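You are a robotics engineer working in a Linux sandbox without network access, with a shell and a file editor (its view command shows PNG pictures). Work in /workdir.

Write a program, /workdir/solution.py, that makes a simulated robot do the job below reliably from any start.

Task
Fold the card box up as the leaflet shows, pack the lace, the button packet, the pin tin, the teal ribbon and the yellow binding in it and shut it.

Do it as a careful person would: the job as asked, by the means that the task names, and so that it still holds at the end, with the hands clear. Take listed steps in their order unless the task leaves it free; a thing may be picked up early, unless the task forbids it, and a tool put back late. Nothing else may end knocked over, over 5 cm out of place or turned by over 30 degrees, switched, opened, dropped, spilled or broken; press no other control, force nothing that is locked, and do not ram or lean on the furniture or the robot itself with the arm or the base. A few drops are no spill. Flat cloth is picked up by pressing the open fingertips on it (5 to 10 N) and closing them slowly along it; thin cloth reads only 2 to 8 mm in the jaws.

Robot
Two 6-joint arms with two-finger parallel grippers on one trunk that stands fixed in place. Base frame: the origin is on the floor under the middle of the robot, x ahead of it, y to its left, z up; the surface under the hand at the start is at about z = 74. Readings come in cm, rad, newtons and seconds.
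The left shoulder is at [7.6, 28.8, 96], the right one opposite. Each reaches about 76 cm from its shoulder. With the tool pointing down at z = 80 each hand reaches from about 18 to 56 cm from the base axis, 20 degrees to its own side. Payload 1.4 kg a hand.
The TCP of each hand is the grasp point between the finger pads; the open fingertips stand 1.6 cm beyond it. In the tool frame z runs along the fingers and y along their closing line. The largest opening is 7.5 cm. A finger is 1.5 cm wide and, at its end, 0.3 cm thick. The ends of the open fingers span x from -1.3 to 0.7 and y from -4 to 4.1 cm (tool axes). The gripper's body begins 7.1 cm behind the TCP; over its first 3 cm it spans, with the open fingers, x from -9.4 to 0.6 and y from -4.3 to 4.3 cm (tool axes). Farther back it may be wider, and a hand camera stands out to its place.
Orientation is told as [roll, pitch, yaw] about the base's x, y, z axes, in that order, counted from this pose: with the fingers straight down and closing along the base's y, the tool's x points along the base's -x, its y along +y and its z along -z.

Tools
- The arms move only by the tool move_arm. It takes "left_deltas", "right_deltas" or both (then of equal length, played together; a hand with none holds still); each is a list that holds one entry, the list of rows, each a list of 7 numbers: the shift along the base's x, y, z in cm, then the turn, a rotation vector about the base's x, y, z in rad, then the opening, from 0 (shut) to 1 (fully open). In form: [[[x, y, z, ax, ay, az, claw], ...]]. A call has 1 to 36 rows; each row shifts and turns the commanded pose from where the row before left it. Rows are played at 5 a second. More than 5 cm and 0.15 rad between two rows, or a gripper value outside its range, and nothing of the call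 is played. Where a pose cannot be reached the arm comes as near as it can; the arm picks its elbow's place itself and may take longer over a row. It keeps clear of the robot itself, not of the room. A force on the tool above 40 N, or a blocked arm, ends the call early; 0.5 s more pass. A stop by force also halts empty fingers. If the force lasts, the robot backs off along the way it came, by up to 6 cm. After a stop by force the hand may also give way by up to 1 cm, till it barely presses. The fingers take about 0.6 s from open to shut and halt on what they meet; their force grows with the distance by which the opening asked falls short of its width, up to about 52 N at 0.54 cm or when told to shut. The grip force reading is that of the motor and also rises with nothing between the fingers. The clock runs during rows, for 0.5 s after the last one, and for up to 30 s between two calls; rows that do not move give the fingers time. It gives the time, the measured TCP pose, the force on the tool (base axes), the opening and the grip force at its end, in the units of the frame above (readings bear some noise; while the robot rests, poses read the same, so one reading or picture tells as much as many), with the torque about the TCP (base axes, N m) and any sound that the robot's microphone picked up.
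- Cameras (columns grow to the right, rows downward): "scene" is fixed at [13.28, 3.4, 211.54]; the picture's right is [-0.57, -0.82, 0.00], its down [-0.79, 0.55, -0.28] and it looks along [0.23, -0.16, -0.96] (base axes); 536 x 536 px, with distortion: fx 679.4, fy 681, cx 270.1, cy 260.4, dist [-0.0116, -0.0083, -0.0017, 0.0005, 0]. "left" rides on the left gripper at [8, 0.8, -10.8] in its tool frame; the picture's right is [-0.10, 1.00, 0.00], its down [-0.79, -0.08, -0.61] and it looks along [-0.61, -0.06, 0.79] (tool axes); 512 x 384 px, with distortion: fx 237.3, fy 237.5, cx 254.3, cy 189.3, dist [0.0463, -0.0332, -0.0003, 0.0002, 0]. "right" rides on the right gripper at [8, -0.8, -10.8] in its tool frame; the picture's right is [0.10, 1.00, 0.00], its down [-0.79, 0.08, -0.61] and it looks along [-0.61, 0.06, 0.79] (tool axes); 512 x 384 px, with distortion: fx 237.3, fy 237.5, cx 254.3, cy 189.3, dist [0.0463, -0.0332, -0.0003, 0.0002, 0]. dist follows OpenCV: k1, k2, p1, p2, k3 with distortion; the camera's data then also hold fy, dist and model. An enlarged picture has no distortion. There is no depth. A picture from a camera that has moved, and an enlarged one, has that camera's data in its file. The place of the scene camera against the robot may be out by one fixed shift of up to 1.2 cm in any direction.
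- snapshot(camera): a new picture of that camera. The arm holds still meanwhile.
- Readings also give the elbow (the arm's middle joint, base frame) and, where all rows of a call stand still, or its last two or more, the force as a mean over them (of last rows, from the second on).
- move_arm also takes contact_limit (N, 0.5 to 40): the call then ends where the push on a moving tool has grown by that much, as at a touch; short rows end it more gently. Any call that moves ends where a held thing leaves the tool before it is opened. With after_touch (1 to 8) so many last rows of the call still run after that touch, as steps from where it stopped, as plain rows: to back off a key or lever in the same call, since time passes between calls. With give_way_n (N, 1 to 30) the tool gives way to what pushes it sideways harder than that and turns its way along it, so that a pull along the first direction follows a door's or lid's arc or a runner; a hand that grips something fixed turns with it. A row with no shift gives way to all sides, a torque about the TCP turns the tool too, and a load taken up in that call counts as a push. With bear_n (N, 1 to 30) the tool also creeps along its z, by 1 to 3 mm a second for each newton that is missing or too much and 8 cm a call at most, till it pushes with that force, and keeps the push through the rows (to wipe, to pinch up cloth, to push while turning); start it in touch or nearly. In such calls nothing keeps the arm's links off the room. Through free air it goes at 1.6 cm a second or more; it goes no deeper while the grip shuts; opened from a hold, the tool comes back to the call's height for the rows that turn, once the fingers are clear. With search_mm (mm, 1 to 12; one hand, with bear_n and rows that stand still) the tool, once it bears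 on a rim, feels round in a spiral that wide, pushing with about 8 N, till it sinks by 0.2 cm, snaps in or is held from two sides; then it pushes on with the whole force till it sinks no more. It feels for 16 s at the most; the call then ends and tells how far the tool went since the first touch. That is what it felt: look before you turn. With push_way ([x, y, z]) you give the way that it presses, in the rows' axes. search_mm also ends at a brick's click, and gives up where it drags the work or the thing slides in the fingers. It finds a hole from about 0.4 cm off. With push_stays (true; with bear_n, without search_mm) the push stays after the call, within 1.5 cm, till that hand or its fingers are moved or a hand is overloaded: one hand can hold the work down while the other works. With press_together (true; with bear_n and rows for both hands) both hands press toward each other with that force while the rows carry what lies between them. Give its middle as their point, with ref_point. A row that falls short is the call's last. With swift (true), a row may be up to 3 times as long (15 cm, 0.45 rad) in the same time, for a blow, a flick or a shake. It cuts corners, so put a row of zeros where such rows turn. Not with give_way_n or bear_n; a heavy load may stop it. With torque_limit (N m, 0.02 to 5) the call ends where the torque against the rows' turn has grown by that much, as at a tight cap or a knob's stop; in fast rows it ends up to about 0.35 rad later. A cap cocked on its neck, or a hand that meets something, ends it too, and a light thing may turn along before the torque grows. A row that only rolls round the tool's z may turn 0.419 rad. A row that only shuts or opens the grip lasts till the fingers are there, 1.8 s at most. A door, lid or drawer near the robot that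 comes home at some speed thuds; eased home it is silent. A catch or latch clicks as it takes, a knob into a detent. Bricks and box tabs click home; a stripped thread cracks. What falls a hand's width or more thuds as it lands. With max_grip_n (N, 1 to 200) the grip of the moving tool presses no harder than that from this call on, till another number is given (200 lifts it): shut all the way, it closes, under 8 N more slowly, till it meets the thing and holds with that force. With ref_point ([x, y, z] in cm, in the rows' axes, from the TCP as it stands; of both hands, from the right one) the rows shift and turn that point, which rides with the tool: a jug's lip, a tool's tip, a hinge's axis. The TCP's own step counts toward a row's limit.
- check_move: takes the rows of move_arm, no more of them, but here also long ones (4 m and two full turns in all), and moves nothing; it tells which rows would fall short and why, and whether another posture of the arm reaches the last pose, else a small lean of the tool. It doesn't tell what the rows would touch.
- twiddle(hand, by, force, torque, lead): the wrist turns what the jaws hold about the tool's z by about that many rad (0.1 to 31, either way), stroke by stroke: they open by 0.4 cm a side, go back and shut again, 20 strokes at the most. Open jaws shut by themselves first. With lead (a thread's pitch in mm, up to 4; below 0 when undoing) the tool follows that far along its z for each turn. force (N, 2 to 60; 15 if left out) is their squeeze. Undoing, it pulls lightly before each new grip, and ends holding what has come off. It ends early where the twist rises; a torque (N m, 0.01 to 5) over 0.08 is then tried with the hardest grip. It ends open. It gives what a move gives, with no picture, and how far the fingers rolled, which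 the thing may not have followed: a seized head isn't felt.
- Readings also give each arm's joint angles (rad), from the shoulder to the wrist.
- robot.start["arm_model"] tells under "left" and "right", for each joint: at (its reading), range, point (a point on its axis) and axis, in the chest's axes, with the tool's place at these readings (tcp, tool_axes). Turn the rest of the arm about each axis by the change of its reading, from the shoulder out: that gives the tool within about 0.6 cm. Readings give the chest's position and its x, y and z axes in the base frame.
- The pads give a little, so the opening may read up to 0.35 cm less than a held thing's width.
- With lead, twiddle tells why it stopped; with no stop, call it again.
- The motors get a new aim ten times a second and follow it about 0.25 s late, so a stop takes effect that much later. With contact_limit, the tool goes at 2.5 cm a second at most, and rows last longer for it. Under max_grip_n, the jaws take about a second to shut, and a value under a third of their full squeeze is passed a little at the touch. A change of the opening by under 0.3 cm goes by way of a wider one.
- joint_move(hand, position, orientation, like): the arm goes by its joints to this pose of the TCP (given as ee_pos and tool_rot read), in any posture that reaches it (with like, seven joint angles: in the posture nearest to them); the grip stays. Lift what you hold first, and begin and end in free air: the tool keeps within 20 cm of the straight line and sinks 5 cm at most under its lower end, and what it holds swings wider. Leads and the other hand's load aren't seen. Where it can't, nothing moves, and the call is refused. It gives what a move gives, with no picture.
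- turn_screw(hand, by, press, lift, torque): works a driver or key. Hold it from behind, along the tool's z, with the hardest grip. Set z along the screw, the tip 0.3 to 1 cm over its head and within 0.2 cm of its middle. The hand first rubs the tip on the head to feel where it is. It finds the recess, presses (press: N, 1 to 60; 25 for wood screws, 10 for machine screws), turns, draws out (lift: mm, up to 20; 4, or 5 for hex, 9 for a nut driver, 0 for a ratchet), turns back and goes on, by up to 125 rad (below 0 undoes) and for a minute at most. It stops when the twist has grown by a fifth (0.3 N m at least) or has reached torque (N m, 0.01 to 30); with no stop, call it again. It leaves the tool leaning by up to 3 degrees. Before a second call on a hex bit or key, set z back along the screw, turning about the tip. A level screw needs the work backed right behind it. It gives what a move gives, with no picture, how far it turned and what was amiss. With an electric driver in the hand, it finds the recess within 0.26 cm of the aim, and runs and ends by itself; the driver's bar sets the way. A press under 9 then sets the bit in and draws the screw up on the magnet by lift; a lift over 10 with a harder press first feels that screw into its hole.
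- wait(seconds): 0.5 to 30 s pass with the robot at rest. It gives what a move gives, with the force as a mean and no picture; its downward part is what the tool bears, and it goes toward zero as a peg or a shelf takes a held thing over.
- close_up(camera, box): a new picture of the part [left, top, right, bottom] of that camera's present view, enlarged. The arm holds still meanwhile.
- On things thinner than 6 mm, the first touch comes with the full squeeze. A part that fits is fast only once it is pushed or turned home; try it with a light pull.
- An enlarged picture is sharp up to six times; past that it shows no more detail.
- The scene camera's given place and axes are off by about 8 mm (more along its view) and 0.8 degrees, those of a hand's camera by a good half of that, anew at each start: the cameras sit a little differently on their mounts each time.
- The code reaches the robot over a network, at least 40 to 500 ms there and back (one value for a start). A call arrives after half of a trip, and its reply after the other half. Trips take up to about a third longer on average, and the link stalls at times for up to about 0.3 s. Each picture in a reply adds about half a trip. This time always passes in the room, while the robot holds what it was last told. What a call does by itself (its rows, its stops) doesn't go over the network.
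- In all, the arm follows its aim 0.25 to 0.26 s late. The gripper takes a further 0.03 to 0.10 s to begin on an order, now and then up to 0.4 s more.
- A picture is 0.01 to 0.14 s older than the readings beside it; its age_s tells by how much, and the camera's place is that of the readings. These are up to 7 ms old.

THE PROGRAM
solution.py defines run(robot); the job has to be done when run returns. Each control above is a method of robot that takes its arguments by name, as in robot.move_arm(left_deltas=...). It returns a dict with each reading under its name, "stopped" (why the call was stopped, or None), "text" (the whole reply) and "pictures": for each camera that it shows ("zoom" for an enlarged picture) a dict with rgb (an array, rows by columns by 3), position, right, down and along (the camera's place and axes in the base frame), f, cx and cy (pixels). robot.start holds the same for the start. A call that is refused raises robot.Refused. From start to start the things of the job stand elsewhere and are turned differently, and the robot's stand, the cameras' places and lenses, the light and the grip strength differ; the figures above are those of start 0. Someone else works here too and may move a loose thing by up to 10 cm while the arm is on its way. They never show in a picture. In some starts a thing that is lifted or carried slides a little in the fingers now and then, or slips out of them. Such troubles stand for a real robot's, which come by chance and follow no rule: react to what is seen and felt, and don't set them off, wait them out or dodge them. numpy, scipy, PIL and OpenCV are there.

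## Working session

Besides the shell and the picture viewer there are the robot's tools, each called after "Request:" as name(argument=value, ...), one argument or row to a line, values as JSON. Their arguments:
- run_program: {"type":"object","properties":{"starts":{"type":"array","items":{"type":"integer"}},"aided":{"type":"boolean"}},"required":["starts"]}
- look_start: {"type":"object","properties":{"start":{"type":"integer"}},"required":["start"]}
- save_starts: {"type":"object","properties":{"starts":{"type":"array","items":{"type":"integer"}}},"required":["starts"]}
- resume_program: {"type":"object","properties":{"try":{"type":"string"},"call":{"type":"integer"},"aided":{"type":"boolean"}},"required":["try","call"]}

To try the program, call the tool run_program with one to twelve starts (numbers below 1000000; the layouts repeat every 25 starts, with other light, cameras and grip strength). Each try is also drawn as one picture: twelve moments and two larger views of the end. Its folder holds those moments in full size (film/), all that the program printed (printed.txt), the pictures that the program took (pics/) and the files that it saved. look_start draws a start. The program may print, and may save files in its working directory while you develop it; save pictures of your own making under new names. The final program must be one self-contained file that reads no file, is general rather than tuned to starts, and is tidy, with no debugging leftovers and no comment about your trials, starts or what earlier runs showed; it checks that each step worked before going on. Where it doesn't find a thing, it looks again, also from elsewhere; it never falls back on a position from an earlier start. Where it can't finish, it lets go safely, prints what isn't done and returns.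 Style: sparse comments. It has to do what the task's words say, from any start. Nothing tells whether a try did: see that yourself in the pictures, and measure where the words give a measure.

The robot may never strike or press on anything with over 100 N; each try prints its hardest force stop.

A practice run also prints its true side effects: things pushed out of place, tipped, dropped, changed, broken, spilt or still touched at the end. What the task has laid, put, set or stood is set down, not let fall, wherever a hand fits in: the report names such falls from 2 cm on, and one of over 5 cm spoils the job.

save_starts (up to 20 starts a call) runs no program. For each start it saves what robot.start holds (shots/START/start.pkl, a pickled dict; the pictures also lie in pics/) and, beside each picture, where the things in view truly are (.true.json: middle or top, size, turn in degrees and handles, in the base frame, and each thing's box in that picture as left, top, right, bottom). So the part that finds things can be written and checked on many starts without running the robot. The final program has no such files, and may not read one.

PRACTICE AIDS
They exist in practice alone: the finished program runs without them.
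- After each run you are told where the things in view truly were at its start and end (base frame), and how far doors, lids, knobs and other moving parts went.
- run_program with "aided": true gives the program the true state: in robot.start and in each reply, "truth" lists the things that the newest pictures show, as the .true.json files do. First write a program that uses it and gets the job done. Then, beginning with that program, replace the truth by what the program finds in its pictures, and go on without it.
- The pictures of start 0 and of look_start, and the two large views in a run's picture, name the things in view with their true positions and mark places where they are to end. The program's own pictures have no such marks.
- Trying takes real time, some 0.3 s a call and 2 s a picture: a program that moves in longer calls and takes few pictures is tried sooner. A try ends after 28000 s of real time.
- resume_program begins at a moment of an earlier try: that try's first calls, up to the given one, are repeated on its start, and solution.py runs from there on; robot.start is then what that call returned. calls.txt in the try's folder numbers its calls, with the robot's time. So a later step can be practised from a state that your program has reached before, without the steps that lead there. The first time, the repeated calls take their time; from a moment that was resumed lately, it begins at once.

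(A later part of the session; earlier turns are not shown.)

```bash
cd /workdir && cat src/c_work.py src/g_job.py src/z_dev.py
```

```text
def lowest(R, y=0.0):
    """The corner of a fingertip that comes lowest."""
    return vec(0.55 * np.clip(-R[2, 0] / 0.1, -1, 1), y, 1.6)


def hand_points(pose):
    return pose.at(finger_points(pose.w, np.arange(0, 8, 0.7)))


class Workplace:
    """What is known of the box, the items and the table, and the ways to look at them."""

    def __init__(self, robot):
        self.rig = Rig(robot)
        self.eyes = Eyes(self.rig)
        self.box, self.items, self.edge, self.views, self.tabs = Box((44, -6), 0), {}, 33.0, [], 0

    def vantage(self, arm, taken, variant):
        """A pose whose camera overlooks the box, and that hides little of it from the scene camera."""
        box, options = self.box, []
        corners, eye = box.corners()[::2], vec(*self.eyes.overview['position'])
        rays = (eye - corners) / norm(eye - corners, axis=1)[:, None]
        target = box.at(0, 10, 4) if arm is self.rig.left and box.angle['lid'] < 60 else box.at(0, 0, 2)
        for side, steep, distance in itertools.product(-arm.sign * np.arange(60, 166, 15), (36, 44, 52, 60), (40, 46, 53)):
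            R = attitude(side, side, 62 - steep)
            pose = Pose.placing(vec(8, 0, -10.8), target + distance * (cos(steep) * heading(side) + sin(steep) * Z), R)
            slack = arm.slack(pose)
            if slack > 2 and box.clearance(hand_points(pose)) > 5:
                centres, radii = bulk = arm.bulk(pose)
                blocked = (norm(np.cross(centres[:, None] - corners, rays), axis=2) < radii[:, None] + 1).any(0).mean()
                crowding = max(0, pose.p[0] - 41) / 4 + max(0, arm.sign * (pose.p[1] - target[1]) + 14) / 10
                options.append((min(slack, 5) / 5 + min(gap(bulk, taken) if taken else 8, 8) - 8 * blocked - crowding - distance / 20 - abs(steep - 52) / 25, pose))
        return sorted(options, key=lambda o: -o[0])[min(6 * variant, len(options) - 1)][1]

    def pictures(self, variant=0):
        """Takes the hands out of the way, and gives the views of all three cameras."""
        rig, box = self.rig, self.box
        rig.safe = max(TABLE + 8, box.corners()[:, 2].max() + 2.5)
        poses = {rig.right: self.vantage(rig.right, None, variant)}
        poses[rig.left] = self.vantage(rig.left, rig.right.bulk(poses[rig.right]), variant)
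        for arm in sorted(poses, key=lambda arm: -gap(arm.bulk(poses[arm]), rig.other(arm).bulk(rig.other(arm).pose))):
            rig.travel(arm, poses[arm], rig.safe, 3)
        around = np.vstack([box.corners(), box.changed({'lid': -box.angle['lid'], 'front': -box.angle['front']}).corners()])
        self.views = [self.eyes.zoom(around), self.eyes.view('left'), self.eyes.view('right')]
        return self.views

    def look(self, expected=None, loose=()):
        """Finds the box anew; `expected` are the angles that the last step should have left."""
        self.box.angle.update(expected or {})
        loose = [*(expected or {}), *loose]
        for variant in range(3):
            views = self.pictures(variant)
            box = fit_box(views, self.box, loose)
            if misfit(views, box) > 0.1:
                views[0] = self.eyes.view('scene')
                guess = search(views, self.box, self.box.yaw + np.arange(-45, 46, 5))
                box = min(box, fit_box(views, guess, [n for n, a in guess.angle.items() if a > 20 or n in loose]), key=lambda b: misfit(views, b))
            box = looked(self, views, box, loose)
            if misfit(views, box) <= 0.1:
                break
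        self.box = box
        self.rig.safe = max(TABLE + 8, box.corners()[:, 2].max() + 2.5)

    def find_blank(self):
        """Finds the flat blank and calibrates the cameras on it."""
        eyes = self.eyes
        for variant in range(3):
            if variant or not eyes.places:
                self.box = search([eyes.view(name) for name in eyes.mounts], Box(self.box.origin, 0), range(-180, 180, 4))
            views = self.pictures(variant)
            eyes.places.append(search(views[:1], self.box, self.box.yaw + np.arange(-12, 13, 2)))
            sighted = [eyes.sight(view, eyes.places[-1]) for view in views]
            log('sighted', sighted)
            if sum(sighted) >= 2:
                return self.review()
        raise Trouble('the flat blank is not found')

    def review(self):
        self.eyes.adjust()
        self.box = self.eyes.places[-1]
        for view in self.views:
            view.pose = self.eyes.camera(*view.source)
        self.edge = find_table_edge(self.views)

    def calibrate(self, arm, stances):
        """Looks at the blank from close by in several postures, and touches it in some."""
        rig, eyes = self.rig, self.eyes
        for x, y, camera, toward, lean, touch in stances:
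            spot = vec(x, y, TABLE + THICK)
            home = bearing(arm.foot - spot)
            R = attitude(home + arm.sign * camera, home + arm.sign * toward, lean)
            pose = Pose.placing(lowest(R), spot, R)
            over = pose.shifted((5 if touch else 8) * Z)
            if min(arm.slack(pose), arm.slack(over)) > 1.5:
                rig.travel(arm, over, TABLE + 5)
                ok = eyes.sight(eyes.view(arm.name), eyes.places[-1])
                if ok and touch and eyes.places[-1].clearance(spot + heading(np.arange(0, 360, 90)[:, None]), above=0) < 0.2:
                    at = rig.touch(arm, pose, lowest(R), 2.3)
                    log('   touch %.2f' % (at.at(lowest(R))[2] - 74.3), arm.felt(lowest(R)))
                    eyes.touches.append((arm, arm.q, lowest(R)))
                log('  cal', arm.name, ok, deg(arm.error), eyes.mounts[arm.name][:3])
        self.review()

    def find_items(self, names):
        """Finds these items anew, if need be by looking from other places; gives those not found."""
        rig, where = self.rig, within((self.edge, -63), (82, 63))
        views = [self.eyes.view('scene'), *self.views[1:]]
        for arm, x, y in ((None, 0, 0), (rig.left, 42, 46), (rig.right, 42, -46), (rig.left, 44, 18), (rig.right, 44, -18)):
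            if arm:
                home = bearing(arm.foot - (x, y, 0))
                rig.travel(arm, Pose(vec(x, y, max(100, rig.safe + 3)), attitude(home, home, 32), 0), rig.safe)
                views = [self.eyes.view('scene'), self.eyes.view(arm.name)]
            found = {name: item for name in names if (item := find_item(views, name, where))}
            self.items.update(found)
            names = [name for name in names if name not in found]
            if not names:
                break
        for name in names:
            self.items.pop(name, None)
        return names


EARS = ('far back ear', 'near back ear', 'near front ear', 'far front ear')
LID = ('back', 'lid')


def let_go(rig):
    """Opens whatever grips the card, and lifts hands that are still down."""
    for arm in sorted(rig.arms, key=lambda arm: arm.holding):
        if arm.sent.w < 0.1 < arm.width:
            rig.send(arm, [arm.order(arm.pose.opened(arm.width + 2))], snap=True, hold=2)
        if arm.holding or norm(arm.sent.p - arm.reading.p) > 1.5:
            rig.let_up(arm, 7)


def prepare(place):
    """Finds everything, clears the working area, slides the blank into it, and calibrates the arms there."""
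    rig = place.rig
    place.find_blank()
    place.find_items(SLOTS)
    if any(in_the_way(item, place) for item in place.items.values()):
        for arm in rig.arms:
            x, y = min(42, place.box.origin[0]), place.box.origin[1] + 6 - 10 * arm.sign
            place.calibrate(arm, [(x, y, camera, 0, 15, False) for camera in (65, -65)])
        place.pictures()
        place.find_items(SLOTS)
    mark('found', place)
    for _ in range(10):
        crowding = [name for name, item in place.items.items() if in_the_way(item, place)]
        if not crowding:
            break
        Packer(place).set_aside(crowding[0])
        place.look()
        place.find_items(SLOTS)
        mark('cleared ' + crowding[0], place)
    for _ in range(4):
        goal = home_of(place, False)
        if norm(place.box.origin - goal.origin) < 1.0 and abs(place.box.yaw) < 3:
            break
        Hands(place).slide(goal)
        place.box = goal
        place.find_blank()
        mark('slid', place)
    for arm in rig.arms:
        stances = (((2, -4), 0, 0, 0, True), ((-2, 4), 85, 0, 12, False), ((5, 0), -85, 0, 15, True),
                   ((0, 12 - 14 * arm.sign), -45, -80, 35, False), ((4, 9 - 12 * arm.sign), 30, 70, 25, True))
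        place.calibrate(arm, [(*place.box.at(*spot)[:2], *rest) for spot, *rest in stances])
    place.look()
    mark('calibrated', place)


def next_step(place):
    """The first step that is not yet done: its method, its subject, the angles it should leave, and other panels it may move."""
    box, a, tray, lid = place.box, place.box.angle, Tray(place), Lid(place)
    locked = place.tabs >= 2 and a['front'] > 75
    if not locked:
        for wall in ('far wall', 'near wall'):
            if a[wall] < 55:
                return tray.wall, wall, {wall: 84}, [ear for ear in EARS if ear[0] == wall[0]]
        for ear in EARS:
            if a[ear] < 68:
                return tray.fold_ear, ear, {ear: 84}, []
        if a['front'] < 28:
            return tray.raise_front, 'front', {'front': 45}, []
        return tray.lock_front, 'front', {'front': 90, 'top': 86, 'inner': 94}, []
    if a['back'] + a['lid'] > 165:
        return None
    if a['back'] < 22:
        return lid.raise_back, 'back', {'back': 39, 'lid': 8}, []
    for wing in ('near wing', 'far wing'):
        if a[wing] < 72:
            return lid.fold_wing, wing, {wing: 84}, LID
    if a['flap'] < 40:
        return lid.fold_flap, 'flap', {'flap': 55}, LID
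    place.find_items(SLOTS)
    for name in SLOTS:
        if name not in place.items:
            raise Trouble('the %s is not found' % name)
        if not packed(place.items[name], box):
            return Packer(place).pack, name, {}, []
    return lid.shut, 'lid', {'back': 89, 'lid': 91, 'flap': 85, 'near wing': 88, 'far wing': 88, 'near back ear': 90, 'far back ear': 90}, []


def work(place):
    tries = {}
    while step := next_step(place):
        method, subject, expected, loose = step
        box, goal = place.box, home_of(place, place.tabs >= 2)
        if (norm(box.origin - goal.origin) > 2.5 or abs(box.yaw - goal.yaw) > 5.5) and box.angle['lid'] < 40:
            method, subject, expected, loose = Hands(place).slide if box.angle['back'] < 14 else Hands(place).drag, goal, {}, []
        key = method.__name__, subject if isinstance(subject, str) else len(tries.keys() - {k for k in tries if k[0] == method.__name__})
        tries[key] = tries.get(key, 0) + 1
        if tries[key] > DEV.get('tries', 3):
            raise Trouble('%s %s does not succeed' % key)
        DEV['watch'] = [*expected, *loose]
        try:
            method(subject)
            if subject is goal:
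                place.box = Box(goal.origin, goal.yaw, box.angle)
        except Trouble as trouble:
            log('TROUBLE', trouble)
            expected, loose = {}, [*expected, *loose]
        let_go(place.rig)
        place.look(expected, loose)
        mark('%s %s' % key, place)


def run(robot):
    place = start_place(robot)
    try:
        if not DEV.get('base'):
            prepare(place)
        work(place)
        log('DONE')
    except Trouble as trouble:
        log('GIVEN UP', trouble)
        let_go(place.rig)
        print('Not done:', trouble)


np.set_printoptions(precision=2, suppress=True, linewidth=220)
def log(*a):
    with open('log.txt', 'a') as f:
        print(*a, file=f)
TRUE={'left side':'near wall','right side':'far wall','left front ear':'near front ear','right front ear':'far front ear','left back ear':'near back ear','right back ear':'far back ear','front wall':'front','wall top':'top','inner wall':'inner','back wall':'back','lid':'lid','left lid wing':'near wing','right lid wing':'far wing','lid flap':'flap'}
ABBR={'near wall':'nW','far wall':'fW','near front ear':'nF','far front ear':'fF','near back ear':'nB','far back ear':'fB','front':'F','top':'T','inner':'I','back':'B','lid':'L','near wing':'nw','far wing':'fw','flap':'fl'}
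DEV={'rig':None,'true':None,'watch':[], 'seen':set()}
def truth_in(r):
    b=DEV['true']; DEV['seen']=set(); DEV.setdefault('fresh',set())
    for t in r.get('truth',[]):
        if t['name']=='card box':
            if b is None: b=DEV['true']=Box([0,0,74],0)
            b.origin=vec(t['centre'][0],t['centre'][1],74); b.yaw=t['yaw']; DEV['tilt']=(t.get('tilt'),t['centre'][2])
    T={t['name']:t for t in r.get('truth',[])}
    for k,v in TRUE.items():
        if 'card box '+k in T and b is not None:
            b.angle[v]=T['card box '+k]['now']; DEV['seen'].add(v)
    DEV.setdefault('things',{}).update({k:v for k,v in T.items() if not k.startswith('card')})
def tstate(names=None):
    b=DEV['true']
    if b is None: return ''
    return '(%.1f %.1f %.0f%s) '%(*b.origin[:2],b.yaw,' tilt%s'%(DEV['tilt'],) if DEV['tilt'][0] else '')+' '.join('%s%.0f%s'%(ABBR[n],b.angle[n],'' if n in DEV['seen']|DEV['fresh'] else '?') for n in ABBR if (n in names if names else abs(b.angle[n])>1))
def trace(arm,point,tag='  .'):
    b=DEV['true']
    if b is not None and DEV.get('verbose',1): log(tag,arm.name[0],'tip',b.local(arm.pose.at(point)),'F',arm.felt(np.asarray(point,float))@b.R,'w%.2f lag%.2f %.1f'%(arm.width,np.abs(arm.lag()).max(),norm(arm.sent.p-arm.reading.p)),tstate(DEV['watch']))
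_note=Rig.note
def note2(self,reply):
    if 'pictures' not in reply or not reply['pictures']: DEV['fresh']=set()
    truth_in(reply); DEV['fresh']|=DEV['seen']; DEV['calls']=DEV.get('calls',0)+1
    notes=[l for l in reply['text'].split('\n') if not l.startswith(('clock','left_','right_','chest')) and 'allow a turn' not in l and 'stops so far' not in l and 'picture' not in l and 'times; it has' not in l and l not in ('taken','')]
    if notes: log('NOTE',[n[:170] for n in notes])
    return _note(self,reply)
Rig.note=note2
import pickle,glob,time,os,copy
def describe(b,names=None): return '(%.1f %.1f %.0f) '%(*b.origin[:2],b.yaw)+' '.join('%s%.0f'%(ABBR[n],b.angle[n]) for n in ABBR if abs(b.angle[n])>2.5)
def mark(tag,place):
    n=DEV.get('calls',0)+DEV.get('base',0); rig=place.rig; b=DEV['true']; e=place.eyes
    log('== %s | call %d t%.0f cpu%.0f'%(tag,n,rig.reply['clock'],time.process_time()),tstate() if b else describe(place.box))
    st={'arms':[(vars(a.sent),a.error) for a in rig.arms],'true':b and vars(b),'reply':{k:v for k,v in rig.reply.items() if k!='pictures'},'things':DEV.get('things'),
        'box':vars(place.box),'items':{k:(i.p,i.yaw) for k,i in place.items.items()},'edge':place.edge,'tabs':place.tabs,'mounts':e.mounts,'colour':e.colour,
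        'overview':e.overview if not os.path.exists('overview.pkl') else None,'model':rig.robot.start['arm_model']}
    if st['overview'] is not None: pickle.dump(st['overview'],open('overview.pkl','wb')); st['overview']=None
    pickle.dump(st,open('state%d.pkl'%n,'wb'))
def start_place(robot):
    run=DEV.get('run')
    if run:
        d=glob.glob('/workdir/runs/%s'%run)[0]; S=pickle.load(open('%s/state%d.pkl'%(d,DEV['base']),'rb'))
        for k,v in S['reply'].items(): robot.start.setdefault(k,v)
        robot.start['arm_model']=S['model']; robot.start['pictures']={'scene':pickle.load(open(d+'/overview.pkl','rb'))}
    place=Workplace(robot); rig=DEV['rig']=place.rig; DEV['place']=place; truth_in(robot.start)
    if run:
        for a,(s,e) in zip(rig.arms,S['arms']): a.sent=Pose(**s); a.error=e
        if S['true']: DEV['true']=Box([0,0,74],0); vars(DEV['true']).update(S['true']); DEV['tilt']=(0,0)
        DEV['things']=S['things']; vars(place.box).update(S['box']); place.items={k:Item(k,*v) for k,v in S['items'].items()}
        place.edge,place.tabs,place.eyes.mounts,place.eyes.colour=S['edge'],S['tabs'],S['mounts'],S['colour']
        place.look(); mark('resumed',place)
    return place
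def looked(place,views,box,loose):
    b=DEV['true']; m=misfit(views,box); k=DEV['looks']=DEV.get('looks',0)+1
    if not DEV.get('dry'):
        pickle.dump({'views':[dict(source=v.source,pose=vars(v.pose),free=np.packbits(v.free>0),sum=v.checksum,colour=place.eyes.colour[v.source[0]]) for v in views],
                     'guess':vars(place.box),'loose':loose,'box':vars(box),'true':b and copy.deepcopy(vars(b)),'fresh':set(DEV['fresh']),'things':copy.deepcopy(DEV.get('things'))},open('look%d.pkl'%k,'wb'))
    if b is None: log('   look%d mis %.2f'%(k,m),describe(box)); return box
    off={n:box.angle[n]-b.angle[n] for n in ABBR if n in DEV['fresh'] and abs(box.angle[n]-b.angle[n])>4.5}
    log('   look%d mis %.2f off %s %.1f'%(k,m,(box.origin-b.origin)[:2],box.yaw-b.yaw),' '.join('%s%+.0f'%(ABBR[n],d) for n,d in off.items()))
    if DEV.get('truth'):
        for n in off:
            if abs(off[n])>8: box.angle[n]=b.angle[n]
    return box
def seen(place,item):
    b=DEV['true']; t=item and DEV.get('things',{}).get(item.name)
    if t and b: log('   seen',item.name,place.box.local(item.p)[:2]-b.local(vec(*t['centre']))[:2],'' if item.round else '%.0f'%wrap(item.yaw-t['yaw'],180))
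    elif not item: log('   not seen')
_develop=Eyes.develop
def develop2(self,name,picture):
    v=_develop(self,name,picture); v.checksum=int(picture['rgb'][::7,::7].sum()); return v
Eyes.develop=develop2
```

```bash
cd /workdir && cat src/d_fold.py
```

```text
SIDES = ('near wall', 'far wall')
HOLD_FORCE = 24.0
LIFT_GAP, LIFT_ROLL = 3.5, -12.0


class Crease:
    """A crease that lies on the table, seen along it: x runs inward from it, z up. The edge to be lifted lies
    `reach` outside it, or, where that is negative, on the other side."""

    def __init__(self, box, name, along, camera, lean, reach, lead=15):
        point, out, _ = box.crease(name)
        self.out, self.reach = out * np.sign(reach), abs(reach)
        self.axis = np.cross(self.out, Z)
        self.point, self.camera, self.lean, self.lead = point + along * self.axis, camera, lean, lead

    def at(self, x, z):
        return self.point - x * self.out + z * Z

    def axes(self, roll):
        """Fingers closing across the crease; a positive roll lifts the outer one."""
        side = bearing(self.camera * self.axis) - self.camera * np.clip(self.lean / 2, -6, 6)
        return turn(self.axis, roll) @ attitude(side, side, self.lean)

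    def tip(self, outer, w):
        R = self.axes(0)
        return lowest(R, outer * np.sign(R[:, 1] @ self.out) * w / 2)

    def pose(self, outer, x, z, roll, w):
        return Pose.placing(self.tip(outer, w), self.at(x, z), self.axes(roll), w)

    def force(self, a, push, moment):
        """A push along the panel at the angle a, and what it takes to give this moment."""
        return (moment / self.reach * (Z * cos(a) - self.out * sin(a))) - push * (self.out * cos(a) + Z * sin(a))

    def on_edge(self, a, push=0.0, moment=0.0, under=0.0):
        """The outer pad pressed on the edge of the panel at the angle a: pose, fingertip and force."""
        pose = self.pose(1, -self.reach * cos(a), self.reach * sin(a) - 0.15 - under, LIFT_ROLL + 0.7 * max(0, a - 8), OPEN)
        return pose, self.tip(1, OPEN), self.force(a, push, moment)

    def arc(self, a, under=0.0):
        """The outer finger behind the panel at the angle a."""
        r = self.reach - np.interp(a, [25, 45, 75, 110, 140], [0, 0.4, 1.3, 1.4, 0.9])
        r -= max(0, self.reach - 5) * np.interp(a, [0, 60], [0, 0.22])
        x, z = -r * cos(a) - 0.15 * sin(a), max(-0.15 - under, r * sin(a) - np.interp(a, [25, 45, 75], [0.7 + under, 0.7, 0]))
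        w = np.interp(a, [20, 60], [OPEN, LIFT_GAP])
        moment = np.interp(a, [0, 12, 30, 60, 135], [0, 19, 17, 18, 22]) * self.reach / (self.reach - 0.5)
        return (self.pose(1, x, z, np.interp(a, [50, 110, 140, 170], [-self.lead, 0, 0, -10]), w), self.tip(1, w),
                self.force(a, np.interp(a, [25, 60], [22 / self.reach, 0]), moment))

    def pressed(self, a, force):
        pose, tip, _ = self.arc(a)
        return pose, tip, force * (Z * cos(a + 10) - self.out * sin(a + 10))


class Hands:
    """Ways of holding and moving the box, as it was last seen."""

    def __init__(self, place):
        self.place, self.rig, self.box = place, place.rig, place.box

    def pins(self, spots, force=HOLD_FORCE):
        """Ways for an arm to pin the card down with its shut fingers: merit and step."""
        def ways(arm):
            for spot in [p for p in spots if p[0] > self.place.edge + 2]:
                home = bearing(arm.foot - spot)
                for camera, (toward, lean) in itertools.product((-70, -35, 0, 35, 70), [(0, 0), *itertools.product((-90, -45, 0, 45), (14, 28))]):
                    R = attitude(home + arm.sign * camera, home - arm.sign * toward, lean)
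                    pose = Pose.placing(lowest(R), spot, R)
                    if arm.slack(pose) > 1 and self.box.clearance(hand_points(pose)) > 1:
                        yield -lean / 15 - abs(camera) / 100, (pose, lowest(R), -force * Z)
        return ways

    def grips(self, wall, places, roll=0.0):
        """Ways for an arm to take a standing wall between its fingers: merit and step."""
        def ways(arm):
            for v, camera, lean in itertools.product(places, (-1, 1), (-24, -12, 0, 12, 24)):
                c = Crease(self.box, wall, 0, camera, lean, 4.8)
                c.point = c.point + self.box.R @ (0, v, 0)
                pose = c.pose(0, 2.4 * sin(roll), 2.4 * cos(roll), roll, 3.5)
                if arm.slack(pose) > 1 and self.box.clearance(hand_points(pose), [wall]) > 0.7:
                    yield -abs(lean) / 25, (pose, 0 * Z, 0 * Z)
        return ways

    def pair(self, works, helps, line=None):
        """The best of the works (merit, arm, key steps, plan), with one of the ways for the other hand to help."""
        best, holds, rated = None, {}, []
        for merit, arm, steps, plan in works:
            slack = min(arm.slack(step[0]) for step in steps)
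            if slack > 0.8:
                rated.append((merit + min(4, slack) / 2, arm, steps, plan))
        for merit, arm, steps, plan in sorted(rated, key=lambda w: -w[0])[:30]:
            holder = self.rig.other(arm)
            if holder not in holds:
                holds[holder] = [(m + min(holder.slack(step[0]), 4) / 2, step[0], holder.sweep([step])) for m, step in helps(holder)]
            swept = arm.sweep(steps)
            for m, pose, bulk in holds[holder]:
                room = gap(swept, bulk)
                off = 0 if line is None else abs((pose.p - steps[0][0].p) @ line)
                total = merit + m + min(room, 4) - off * off / 6
                if room > 1 and (best is None or total > best[0]):
                    best = total, arm, plan, pose, room
        if best is None:
            raise Trouble('the hands cannot both reach the box')
        log('pair', best[1].name, [x for x in best[2] if not isinstance(x, Arm)] if isinstance(best[2], tuple) else '', 'hold', self.box.local(best[3].p), best[3].R[:, 2], 'room %.1f merit %.1f' % (best[4], best[0]))
        return best[1:4]

    def take(self, arm, grip):
        self.rig.travel(arm, grip.shifted(4 * Z), TABLE + 7)
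        self.rig.go(arm, grip, step=2)
        self.rig.settle(arm, grip, 1)
        self.rig.send(arm, [arm.sent.opened(0)], hold=1, max_grip_n=15)
        trace(arm, 0 * Z, 'took')
        arm.holding = True

    def release(self, arm):
        self.rig.send(arm, [arm.order(arm.pose.opened(4))], snap=True, hold=1)
        self.rig.let_up(arm, 5)

    def pin(self, arm, pose, force=HOLD_FORCE, brace=0.0):
        point = lowest(pose.R)
        self.rig.travel(arm, pose.shifted(2 * Z), max(TABLE + 8, self.rig.safe * (arm is self.rig.left)), 0)
        pose = self.rig.touch(arm, pose, point)
        self.rig.send(arm, [arm.pushing(pose, point, -force * Z + k * brace) for k in (0, 1)], step=0.8, swing=0.05)
        trace(arm, point, 'pin')
        arm.holding = True

    def plan_fold(self, name, reach, lead, places, spots, keys):
        works = []
        for arm, along, camera, lean in itertools.product(self.rig.arms, places, (-1, 1), (-20, -10, 10, 20, 30)):
            c = Crease(self.box, name, along, camera, lean, reach, lead)
            works.append((-abs(lean - 8) / 12, arm, keys(c), (along, camera, lean, reach, lead)))
        return self.pair(works, self.pins(spots), c.axis)

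    def slide(self, goal):
        """Presses a fingertip of each hand on the flat blank and slides it to where the goal lies."""
        rig, box = self.rig, self.box
        n = int(max(norm(goal.origin - box.origin) / 2, abs(goal.yaw - box.yaw) / 5)) + 2
        way = [Box(box.origin + t * (goal.origin - box.origin), box.yaw + t * (goal.yaw - box.yaw)) for t in np.linspace(0, 1, n)]
        paths = {}
        for arm, v in ((rig.left, 21), (rig.right, -6 if box.angle['far wall'] < 30 else -2)):
            ways = []
            for u, lean in itertools.product((-6, -3, 0, 3, 6), (0, 12, 24)):
                home = bearing(arm.foot - box.at(u, v))
                R = attitude(home, home, lean)
                poses = [Pose.placing(lowest(R), b.at(u, v, THICK), turn(Z, b.yaw - box.yaw) @ R) for b in way]
                inside = min(poses[0].p[0], poses[-1].p[0]) - self.place.edge
                ways.append((min(4, inside - 2, arm.slack(poses[0]), arm.slack(poses[-1]), 4 * box.clearance(hand_points(poses[0])) - 2) - lean / 20 - abs(u) / 10, poses))
            paths[arm] = max(ways, key=lambda w: w[0])[1]
        for arm, poses in paths.items():
            rig.travel(arm, poses[0].shifted(2 * Z), rig.safe)
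            arm.holding = True
            level = rig.touch(arm, poses[0], lowest(poses[0].R)).p - poses[0].p
            paths[arm] = [pose.shifted(level) for pose in poses]
        pull = {arm: 3.5 * (poses[-1].p - poses[0].p) / max(2, norm(poses[-1].p - poses[0].p)) for arm, poses in paths.items()}
        rig.play({arm: [arm.pushing(poses[0], lowest(poses[0].R), -6 * Z)] +
                  [arm.pushing(pose, lowest(pose.R), pull[arm] - 6 * Z) for pose in poses] for arm, poses in paths.items()}, step=1.0, swing=0.06)
        for arm, poses in paths.items():
            log('slid', arm.pose.p - poses[-1].p)
        rig.play({arm: [arm.pushing(arm.pose, lowest(arm.pose.R), -4 * Z), arm.order(arm.pose.shifted(0.5 * Z)), arm.order(arm.pose.shifted(4 * Z))]
                  for arm in paths}, step=1.0, swing=0.06)
        rig.left.holding = rig.right.holding = False

    def drag(self, goal):
        """Takes the box by a side wall and draws it to where the goal lies."""
        box, arm, options = self.box, self.rig.right, []
        way = [Box(box.origin + t * (goal.origin - box.origin), box.yaw + t * (goal.yaw - box.yaw)) for t in np.linspace(0, 1, 6)]
        for wall in ('near wall', 'far wall'):
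            for merit, (grip, _, _) in self.grips(wall, (-2, 0, 2))(arm):
                poses = [Pose(b.at(*box.local(grip.p)), b.R @ box.R.T @ grip.R) for b in way]
                room = min([1.0] + [item.distance(hand_points(grip)) for item in self.place.items.values()])
                options.append((merit + min(3, *map(arm.slack, poses)) + 3 * room, grip, poses))
        if not options:
            raise Trouble('the box is out of reach')
        _, grip, poses = max(options, key=lambda o: o[0])
        self.take(arm, grip)
        self.rig.go(arm, *poses, step=1.5, swing=0.08)
        self.rig.settle(arm, poses[-1], 1)
        self.release(arm)

    def set_up(self, arm, pose, hold, force=HOLD_FORCE, brace=0.0):
        """Brings the working hand over its place and pins the card with the other."""
        self.rig.travel(arm, pose.shifted(6 * Z), self.rig.safe)
        self.pin(self.rig.other(arm), hold, force, brace)

    def loosen(self, name, spots, walls, to=32, roll=0, places=(-5, 0, 5)):
        """Pins a flat panel and tips the rest up by a standing wall, so that the panel's edge stays off the table."""
        rig, box = self.rig, self.box
        hinge, out, _ = box.crease(name)
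        hinge, out = vec(*hinge[:2], TABLE), heading(bearing(out))

        def tipped(pose, a):
            S = turn(np.cross(Z, out), a)
            return Pose.placing(Z, hinge + S @ (pose.at(Z) - hinge), pose.R), Z, S @ Z * 2.5 * (a > 0)
        works = [(merit, arm, [tipped(grip, a) for a in (0, to / 2, to)], grip) for arm, wall in itertools.product(rig.arms, walls)
                 for merit, (grip, _, _) in self.grips(wall, places, roll)(arm) if (hinge - grip.p) @ out > 11]
        arm, grip, hold = self.pair(works, self.pins([box.at(u, v, THICK) for u, v in spots], 20))
        self.set_up(arm, grip, hold, 20)
        self.take(arm, grip)
        grip = arm.pose
        rig.send(arm, [arm.pushing(*tipped(grip, a)) for a in np.linspace(0, to, 6)], step=2, swing=0.08)
        trace(arm, 0 * Z, 'tipped')
        rig.go(arm, *[tipped(grip, a)[0] for a in np.linspace(to, 1, 5)], step=2, swing=0.08)
        self.release(arm)
        rig.let_up(rig.other(arm), 7)


class Tray(Hands):
    """Folds up the side walls, their ears and the double front wall."""

    def find_level(self, arm, c, pose, tip, height):
        """Brings the finger down on the table beside the panel, and sets the crease's height by it."""
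        start = pose.shifted(1.3 * c.out)
        self.rig.travel(arm, start.shifted(2 * Z), TABLE + height)
        c.point = c.point + Z * (self.rig.touch(arm, start, tip).at(tip)[2] - start.at(tip)[2] + 0.08)
        trace(arm, tip, 'touch')

    def lever(self, arm, c, moment, to, under=0.0, push=8.0):
        """Presses the outer pad on the edge and takes it up till the crease gives; False if the edge slips off."""
        rig, (edge, tip, _) = self.rig, c.on_edge(0, under=under)
        if under:
            rig.travel(arm, edge.shifted(1.3 * c.out + 3 * Z), TABLE + 3)
            rig.go(arm, edge.shifted(1.3 * c.out), step=1.0)
        else:
            self.find_level(arm, c, edge, tip, 3)
            edge = c.on_edge(0)[0]
        forces = ((0, 0), (push, 0)) if under else ((0, 4), (push, 4), (push + 1, 3), (push + 1, 2), (push, 1.2))
        rig.send(arm, [arm.pushing(edge, tip, -f * c.out - down * Z) for f, down in forces], step=0.8, swing=0.05, hold=1)
        trace(arm, tip, 'slide')
        found = (arm.pose.at(tip) - edge.at(tip)) @ c.out
        held = abs(found) < 2.2
        if held:
            c.point = c.point + found * c.out
        for angles in np.linspace(0, to, 12).reshape(4, 3):
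            if held:
                rig.send(arm, [arm.pushing(*c.on_edge(a, push, moment * min(1, a / 15), under)) for a in angles], step=1.0, swing=0.06)
                trace(arm, tip, 'up')
                held = norm(arm.pose.at(tip) - c.on_edge(angles[-1], under=under)[0].at(tip)) < 2.5
        return held

    def bend(self, arm, c, rest, to, under=0.0, press=0.0):
        """Gets the outer pad under the panel's edge, pushes it over to the angle, and lets it back gently."""
        rig, (first, tip, _) = self.rig, c.arc(0, under)
        if under:
            rig.travel(arm, first.shifted(1.3 * c.out + 3 * Z), TABLE + 3)
            rig.go(arm, first.shifted(1.3 * c.out), step=1.0)
        else:
            self.find_level(arm, c, first, tip, 3)
        rig.send(arm, [arm.pushing(c.arc(0, under)[0], tip, -f * c.out - (0 if under else 2) * Z) for f in (1, 5)], step=0.8, swing=0.05)
        trace(arm, tip, 'slide')
        angles = [a for a in (10, 17, 25, 35, 45, 60, 75, 90, 105, 120, 135, 150, 163) if rest < a < to - 3] + [to] * 2
        if not rig.follow(arm, [c.arc(a, under) for a in angles]):
            rig.let_up(arm, 2)
            return False
        if press:
            off = arm.pose.p - c.arc(to)[0].p
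            for f in np.linspace(8, press, 4):
                pose, tip, force = c.pressed(135 + 1.3 * (f - 6), f)
                rig.bear(arm, pose.shifted(off), tip, force)
                trace(arm, tip, 'press')
        rig.go(arm, *[c.arc(a)[0] for a in np.linspace(to - 5, 0.7 * to - 30, 5)], step=1.2)
        rig.let_up(arm, 4)
        return True

    def loosen_far_wall(self, under):
        box = self.box
        arm, plan, hold = self.plan_fold('far wall', -23.1, 0, (-4, 0, 4), [box.at(10.8, v, THICK) for v in (-4, 0, 4)],
                                         lambda c: [c.on_edge(0, -2), c.on_edge(0, 8), c.on_edge(32, 8, 40)])
        c = Crease(box, 'far wall', *plan)
        self.set_up(arm, c.on_edge(0)[0], hold, brace=4 * c.out)
        held = self.lever(arm, c, 40, 32, under)
        if held:
            self.rig.send(arm, [arm.pushing(*c.on_edge(*step, under)) for step in ((19, 8, 20), (5, 5, 0), (4, -2, 0))], step=1.5, swing=0.08)
        self.rig.let_up(arm, 2)
        self.rig.let_up(self.rig.other(arm), 7)
        return held

    def fold_side(self, name, under=0.0, to=135, press=20):
        box, s = self.box, -1 if name.startswith('near') else 1
        spots = [box.at(s * u, v, THICK) for u in (-6, -3, 0, 3) for v in (-5, 0, 5)]
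        arm, plan, hold = self.plan_fold(name, 4.8, 14, (-5, 0, 5), spots, lambda c: [
            (c.arc(0)[0].shifted(1.3 * c.out), Z, 0 * Z), *(c.arc(a) for a in (10, 50, 90, to)), c.pressed(155, press)])
        c = Crease(box, name, *plan)
        self.set_up(arm, c.arc(0)[0], hold, brace=3 * c.out)
        done = self.bend(arm, c, 5, to, under, press)
        self.rig.let_up(self.rig.other(arm), 7)
        return done

    def ear_pose(self, name, a, arm, skew, lean, stretch):
        """A finger's straight edge, low behind the ear at the angle a, and how far its upper part stands before its end.
        Pushed high up, the ear would lean the wall in and dig into the card below."""
        hinge, out, normal = self.box.crease(name)
        normal = heading(bearing(normal))
        n, home, w = normal * cos(a) - out * sin(a), bearing(arm.foot - hinge), 5.0 * (skew != 0)
        middle = wrap(bearing(normal - out) + skew - home)
        R = attitude(home + np.clip(middle + wrap(bearing(n) - bearing(normal - out)), -108, 108), bearing(-n), lean)
        R = turn(np.cross(Z, heading(home)), stretch * np.interp(abs(a - 25), [12, 45], [0, 1])) @ R
        side = -np.sign(skew)
        pusher = finger_points(1, [0])[:, 1] * side >= 0
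        end, rise = R @ (0, side * w / 2, 1.6), np.interp(a, [45, 80], [0, 1.4])
        low, high = (finger_points(w, [0]) @ R.T)[pusher] - end, finger_section(R, 3.4 - rise, w)[pusher] - end
        touching = np.vstack([low, high])
        weights = np.exp(touching @ n / 0.15)
        at = hinge - normal * np.interp(a, [60, 135], [0, 1.2]) + 3.8 * (out * cos(a) + normal * sin(a)) - n * THICK / 2 - weights @ touching / weights.sum()
        rise = max(rise, -0.3 - (finger_points(w, [0]) @ R.T - end)[:, 2].min())
        return Pose(vec(*at[:2], TABLE + 1.2 + rise) - end, R, w), (high @ n).max() - (low @ n).max()

    def ear_works(self, name, arms, angles):
        works, starting = [], angles[0] < 20
        for plan in itertools.product(arms, (0, -75, 75) if starting else (0,), (0, 5, 12), (0, 15)):
            poses, overhangs = zip(*[self.ear_pose(name, a, *plan) for a in angles])
            if not starting or (max(overhangs[1:3]) < 0.1 and all(self.box.clearance(hand_points(p), [name]) > 0.35 for p in poses[1:])):
                works.append((-plan[2] / 20 - max(overhangs[1:]) - 5 * starting * max(-0.2, *overhangs[1:3]), plan[0], [(p, Z, 0 * Z) for p in poses], plan))
        return works

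    def push_ear(self, name, arm, plan, start, to):
        poses = [self.ear_pose(name, a, *plan)[0] for a in np.linspace(start, to, 10)]
        self.rig.travel(arm, poses[0], TABLE + 6.5)
        self.rig.go(arm, *poses, step=1.8)
        self.rig.settle(arm, poses[-1], 1)
        trace(arm, vec(0, 0, 1.6), 'ear')
        back = [self.ear_pose(name, a, *plan)[0] for a in np.linspace(to, 0.5 * to, 4)]
        self.rig.go(arm, *back, back[-1].shifted(4 * Z), step=2.0)

    def fold_ear(self, name, to=158):
        rig, box = self.rig, self.box
        start, behind = box.angle[name] - 20, 1 if 'front' in name else -1
        pins = self.pins([box.at(u, behind * v, THICK) for u in (-4, 0, 4) for v in (4, 6)], 15)
        if start < 20:
            arm, plan, hold = self.pair(self.ear_works(name, rig.arms, (start, 13, 35, 70, 100)), pins)
            self.set_up(arm, self.ear_pose(name, start, *plan)[0], hold, 15)
            self.push_ear(name, arm, plan, start, 100)
            rig.let_up(rig.other(arm), 7)
            start = 25
        arm, plan, hold = self.pair(self.ear_works(name, rig.arms, (start, 70, 110, to)), pins)
        self.set_up(arm, self.ear_pose(name, start, *plan)[0], hold, 15)
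        self.push_ear(name, arm, plan, start, to)
        rig.let_up(rig.other(arm), 7)

    def stand_wall(self, arm, name, v):
        """Pushes a side wall upright from outside; the stiffness of its crease keeps it there."""
        best = []
        for camera, lean in itertools.product((-1, 1), (-12, 0, 12, 24)):
            c = Crease(self.box, name, 0, camera, lean, 4.8)
            c.point = c.point + self.box.R @ (0, v, 0)
            poses = [c.pose(1, x, z, -5, 3.5) for x, z in ((-2.8, 7), (-2.8, 3.4), (0.1, 3.4))]
            room = min(gap(arm.bulk(p), self.rig.other(arm).bulk(self.rig.other(arm).pose)) for p in poses)
            best.append((min(room, 3, *map(arm.slack, poses)) - abs(lean) / 30, poses, c))
        merit, poses, c = max(best, key=lambda b: b[0])
        log('stand', name, merit)
        self.rig.travel(arm, poses[1], TABLE + 6.5)
        self.rig.send(arm, [arm.pushing(poses[2], c.tip(1, 3.5), -3 * c.out)], step=1.0)
        trace(arm, c.tip(1, 3.5), 'stand')
        self.rig.go(arm, poses[2].shifted(1.0 * c.out), poses[0].shifted(-1.5 * c.out), step=2.0)

    def wall(self, name):
        box = self.box
        under = 1.0 * (min(box.at(-13.95, v)[0] for v in (-5, 5)) < self.place.edge - 0.5)
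        if box.angle[name] < 15:
            if name == 'far wall' and not self.loosen_far_wall(under):
                return
            if name == 'near wall' and not under:
                self.loosen(name, [(-10.7, v) for v in (-4, 0, 4)], ('far wall',))
        self.fold_side(name, under * (name == 'near wall'))

    def raise_front(self, name):
        rig, box = self.rig, self.box
        if box.angle[name] < 15:
            self.loosen(name, [(u, -10) for u in (-2, 0, 2)], SIDES, 36)
        arm, plan, hold = self.plan_fold(name, 10, 38, (-1.5, 1.5), [box.at(u, v, THICK) for u in (-2, 0, 2) for v in (3, 5, 7)],
                                         lambda c: [c.arc(a) for a in (0, 30, 60, 95)])
        c = Crease(box, name, *plan)
        self.set_up(arm, c.arc(0)[0], hold, brace=2 * c.out)
        if self.bend(arm, c, 5, 95):
            for wall in SIDES:
                self.stand_wall(arm, wall, -4.5)

    def lock_front(self, name):
        """Rolls the inner wall over the ears, squeezes both walls together, and leans the gripper's body on their top till the tabs click."""
        rig, box, arm = self.rig, self.box, self.rig.right
        c = Crease(box, name, 5.0, 1, 0, 10)

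        def inner(x, z, w, roll, inward=0, down=0):
            return c.pose(-1, x, z, roll, w), c.tip(-1, w), -inward * c.out - down * Z
        over = [inner(-8.6, 5.2, 4, -25), inner(-5.5, 6.3, 4, -25), inner(-2.5, 7.6, 4, -18), inner(-0.3, 8, 5, -10)]
        roll = [inner(*step) for step in ((1.6, 8, 6, -8, 6, 1.5), (3, 7.4, 6, -8, 5, 4), (4, 6.2, 6, -8, 3, 6), (4, 4.8, 6, -8, 1, 7), (3.7, 3.3, 6, -4, 0, 7),
                                          (3.2, 2, 5.2, -2, 0, 6), (2.9, 1, 4.5, 0, -2, 4), (2.8, 0.5, 4.2, 0, -4, 2))]
        _, _, hold = self.pair([(0, arm, over[:1] + roll[::2], None)], self.pins([box.at(u, v, THICK) for u in (-2, 0, 2) for v in (3, 5, 7)]))
        rolled = box.angle['top'] + box.angle['inner'] > 150 and box.angle[name] > 80
        self.set_up(arm, (roll[4] if rolled else over[0])[0].shifted(3 * Z), hold)
        for wall in SIDES:
            if box.angle[wall] < 81:
                self.stand_wall(arm, wall, -4.5)
        if rolled:
            rig.travel(arm, c.pose(0, 0.35, 1.0, 0, 4), TABLE + 9)
        else:
            rig.travel(arm, over[0][0], TABLE + 9)
            rig.go(arm, *[step[0] for step in over[1:]])
            if not rig.follow(arm, roll):
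                return
        clicks, tip, body = rig.clicks, 1.6 * Z, vec(-9.4, 0, -6.9)
        rig.go(arm, c.pose(0, 0.35, 1.0, 0, 0), hold=4, max_grip_n=200)
        trace(arm, tip, 'squeeze')
        if arm.width < 1.4:
            rig.send(arm, [arm.sent], hold=3, max_grip_n=9)
            held = arm.pose
            leaned = [Pose.placing(tip, vec(*held.at(tip)[:2], TABLE + 1.2), turn(box.R @ Y, lean) @ held.R) for lean in (12, 20, 24)]
            rig.go(arm, *leaned, step=1, swing=0.06)
            for force in (6, 12, 18):
                rig.bear(arm, leaned[-1], body, -force * Z)
                trace(arm, body, 'push %d' % force)
                if rig.clicks >= clicks + 2:
                    break
            rig.go(arm, leaned[-1], step=1.5)
        self.place.tabs += rig.clicks - clicks
        rig.send(arm, [arm.sent.opened(2.6)], hold=2, snap=True)
        rig.let_up(arm, 7)
```

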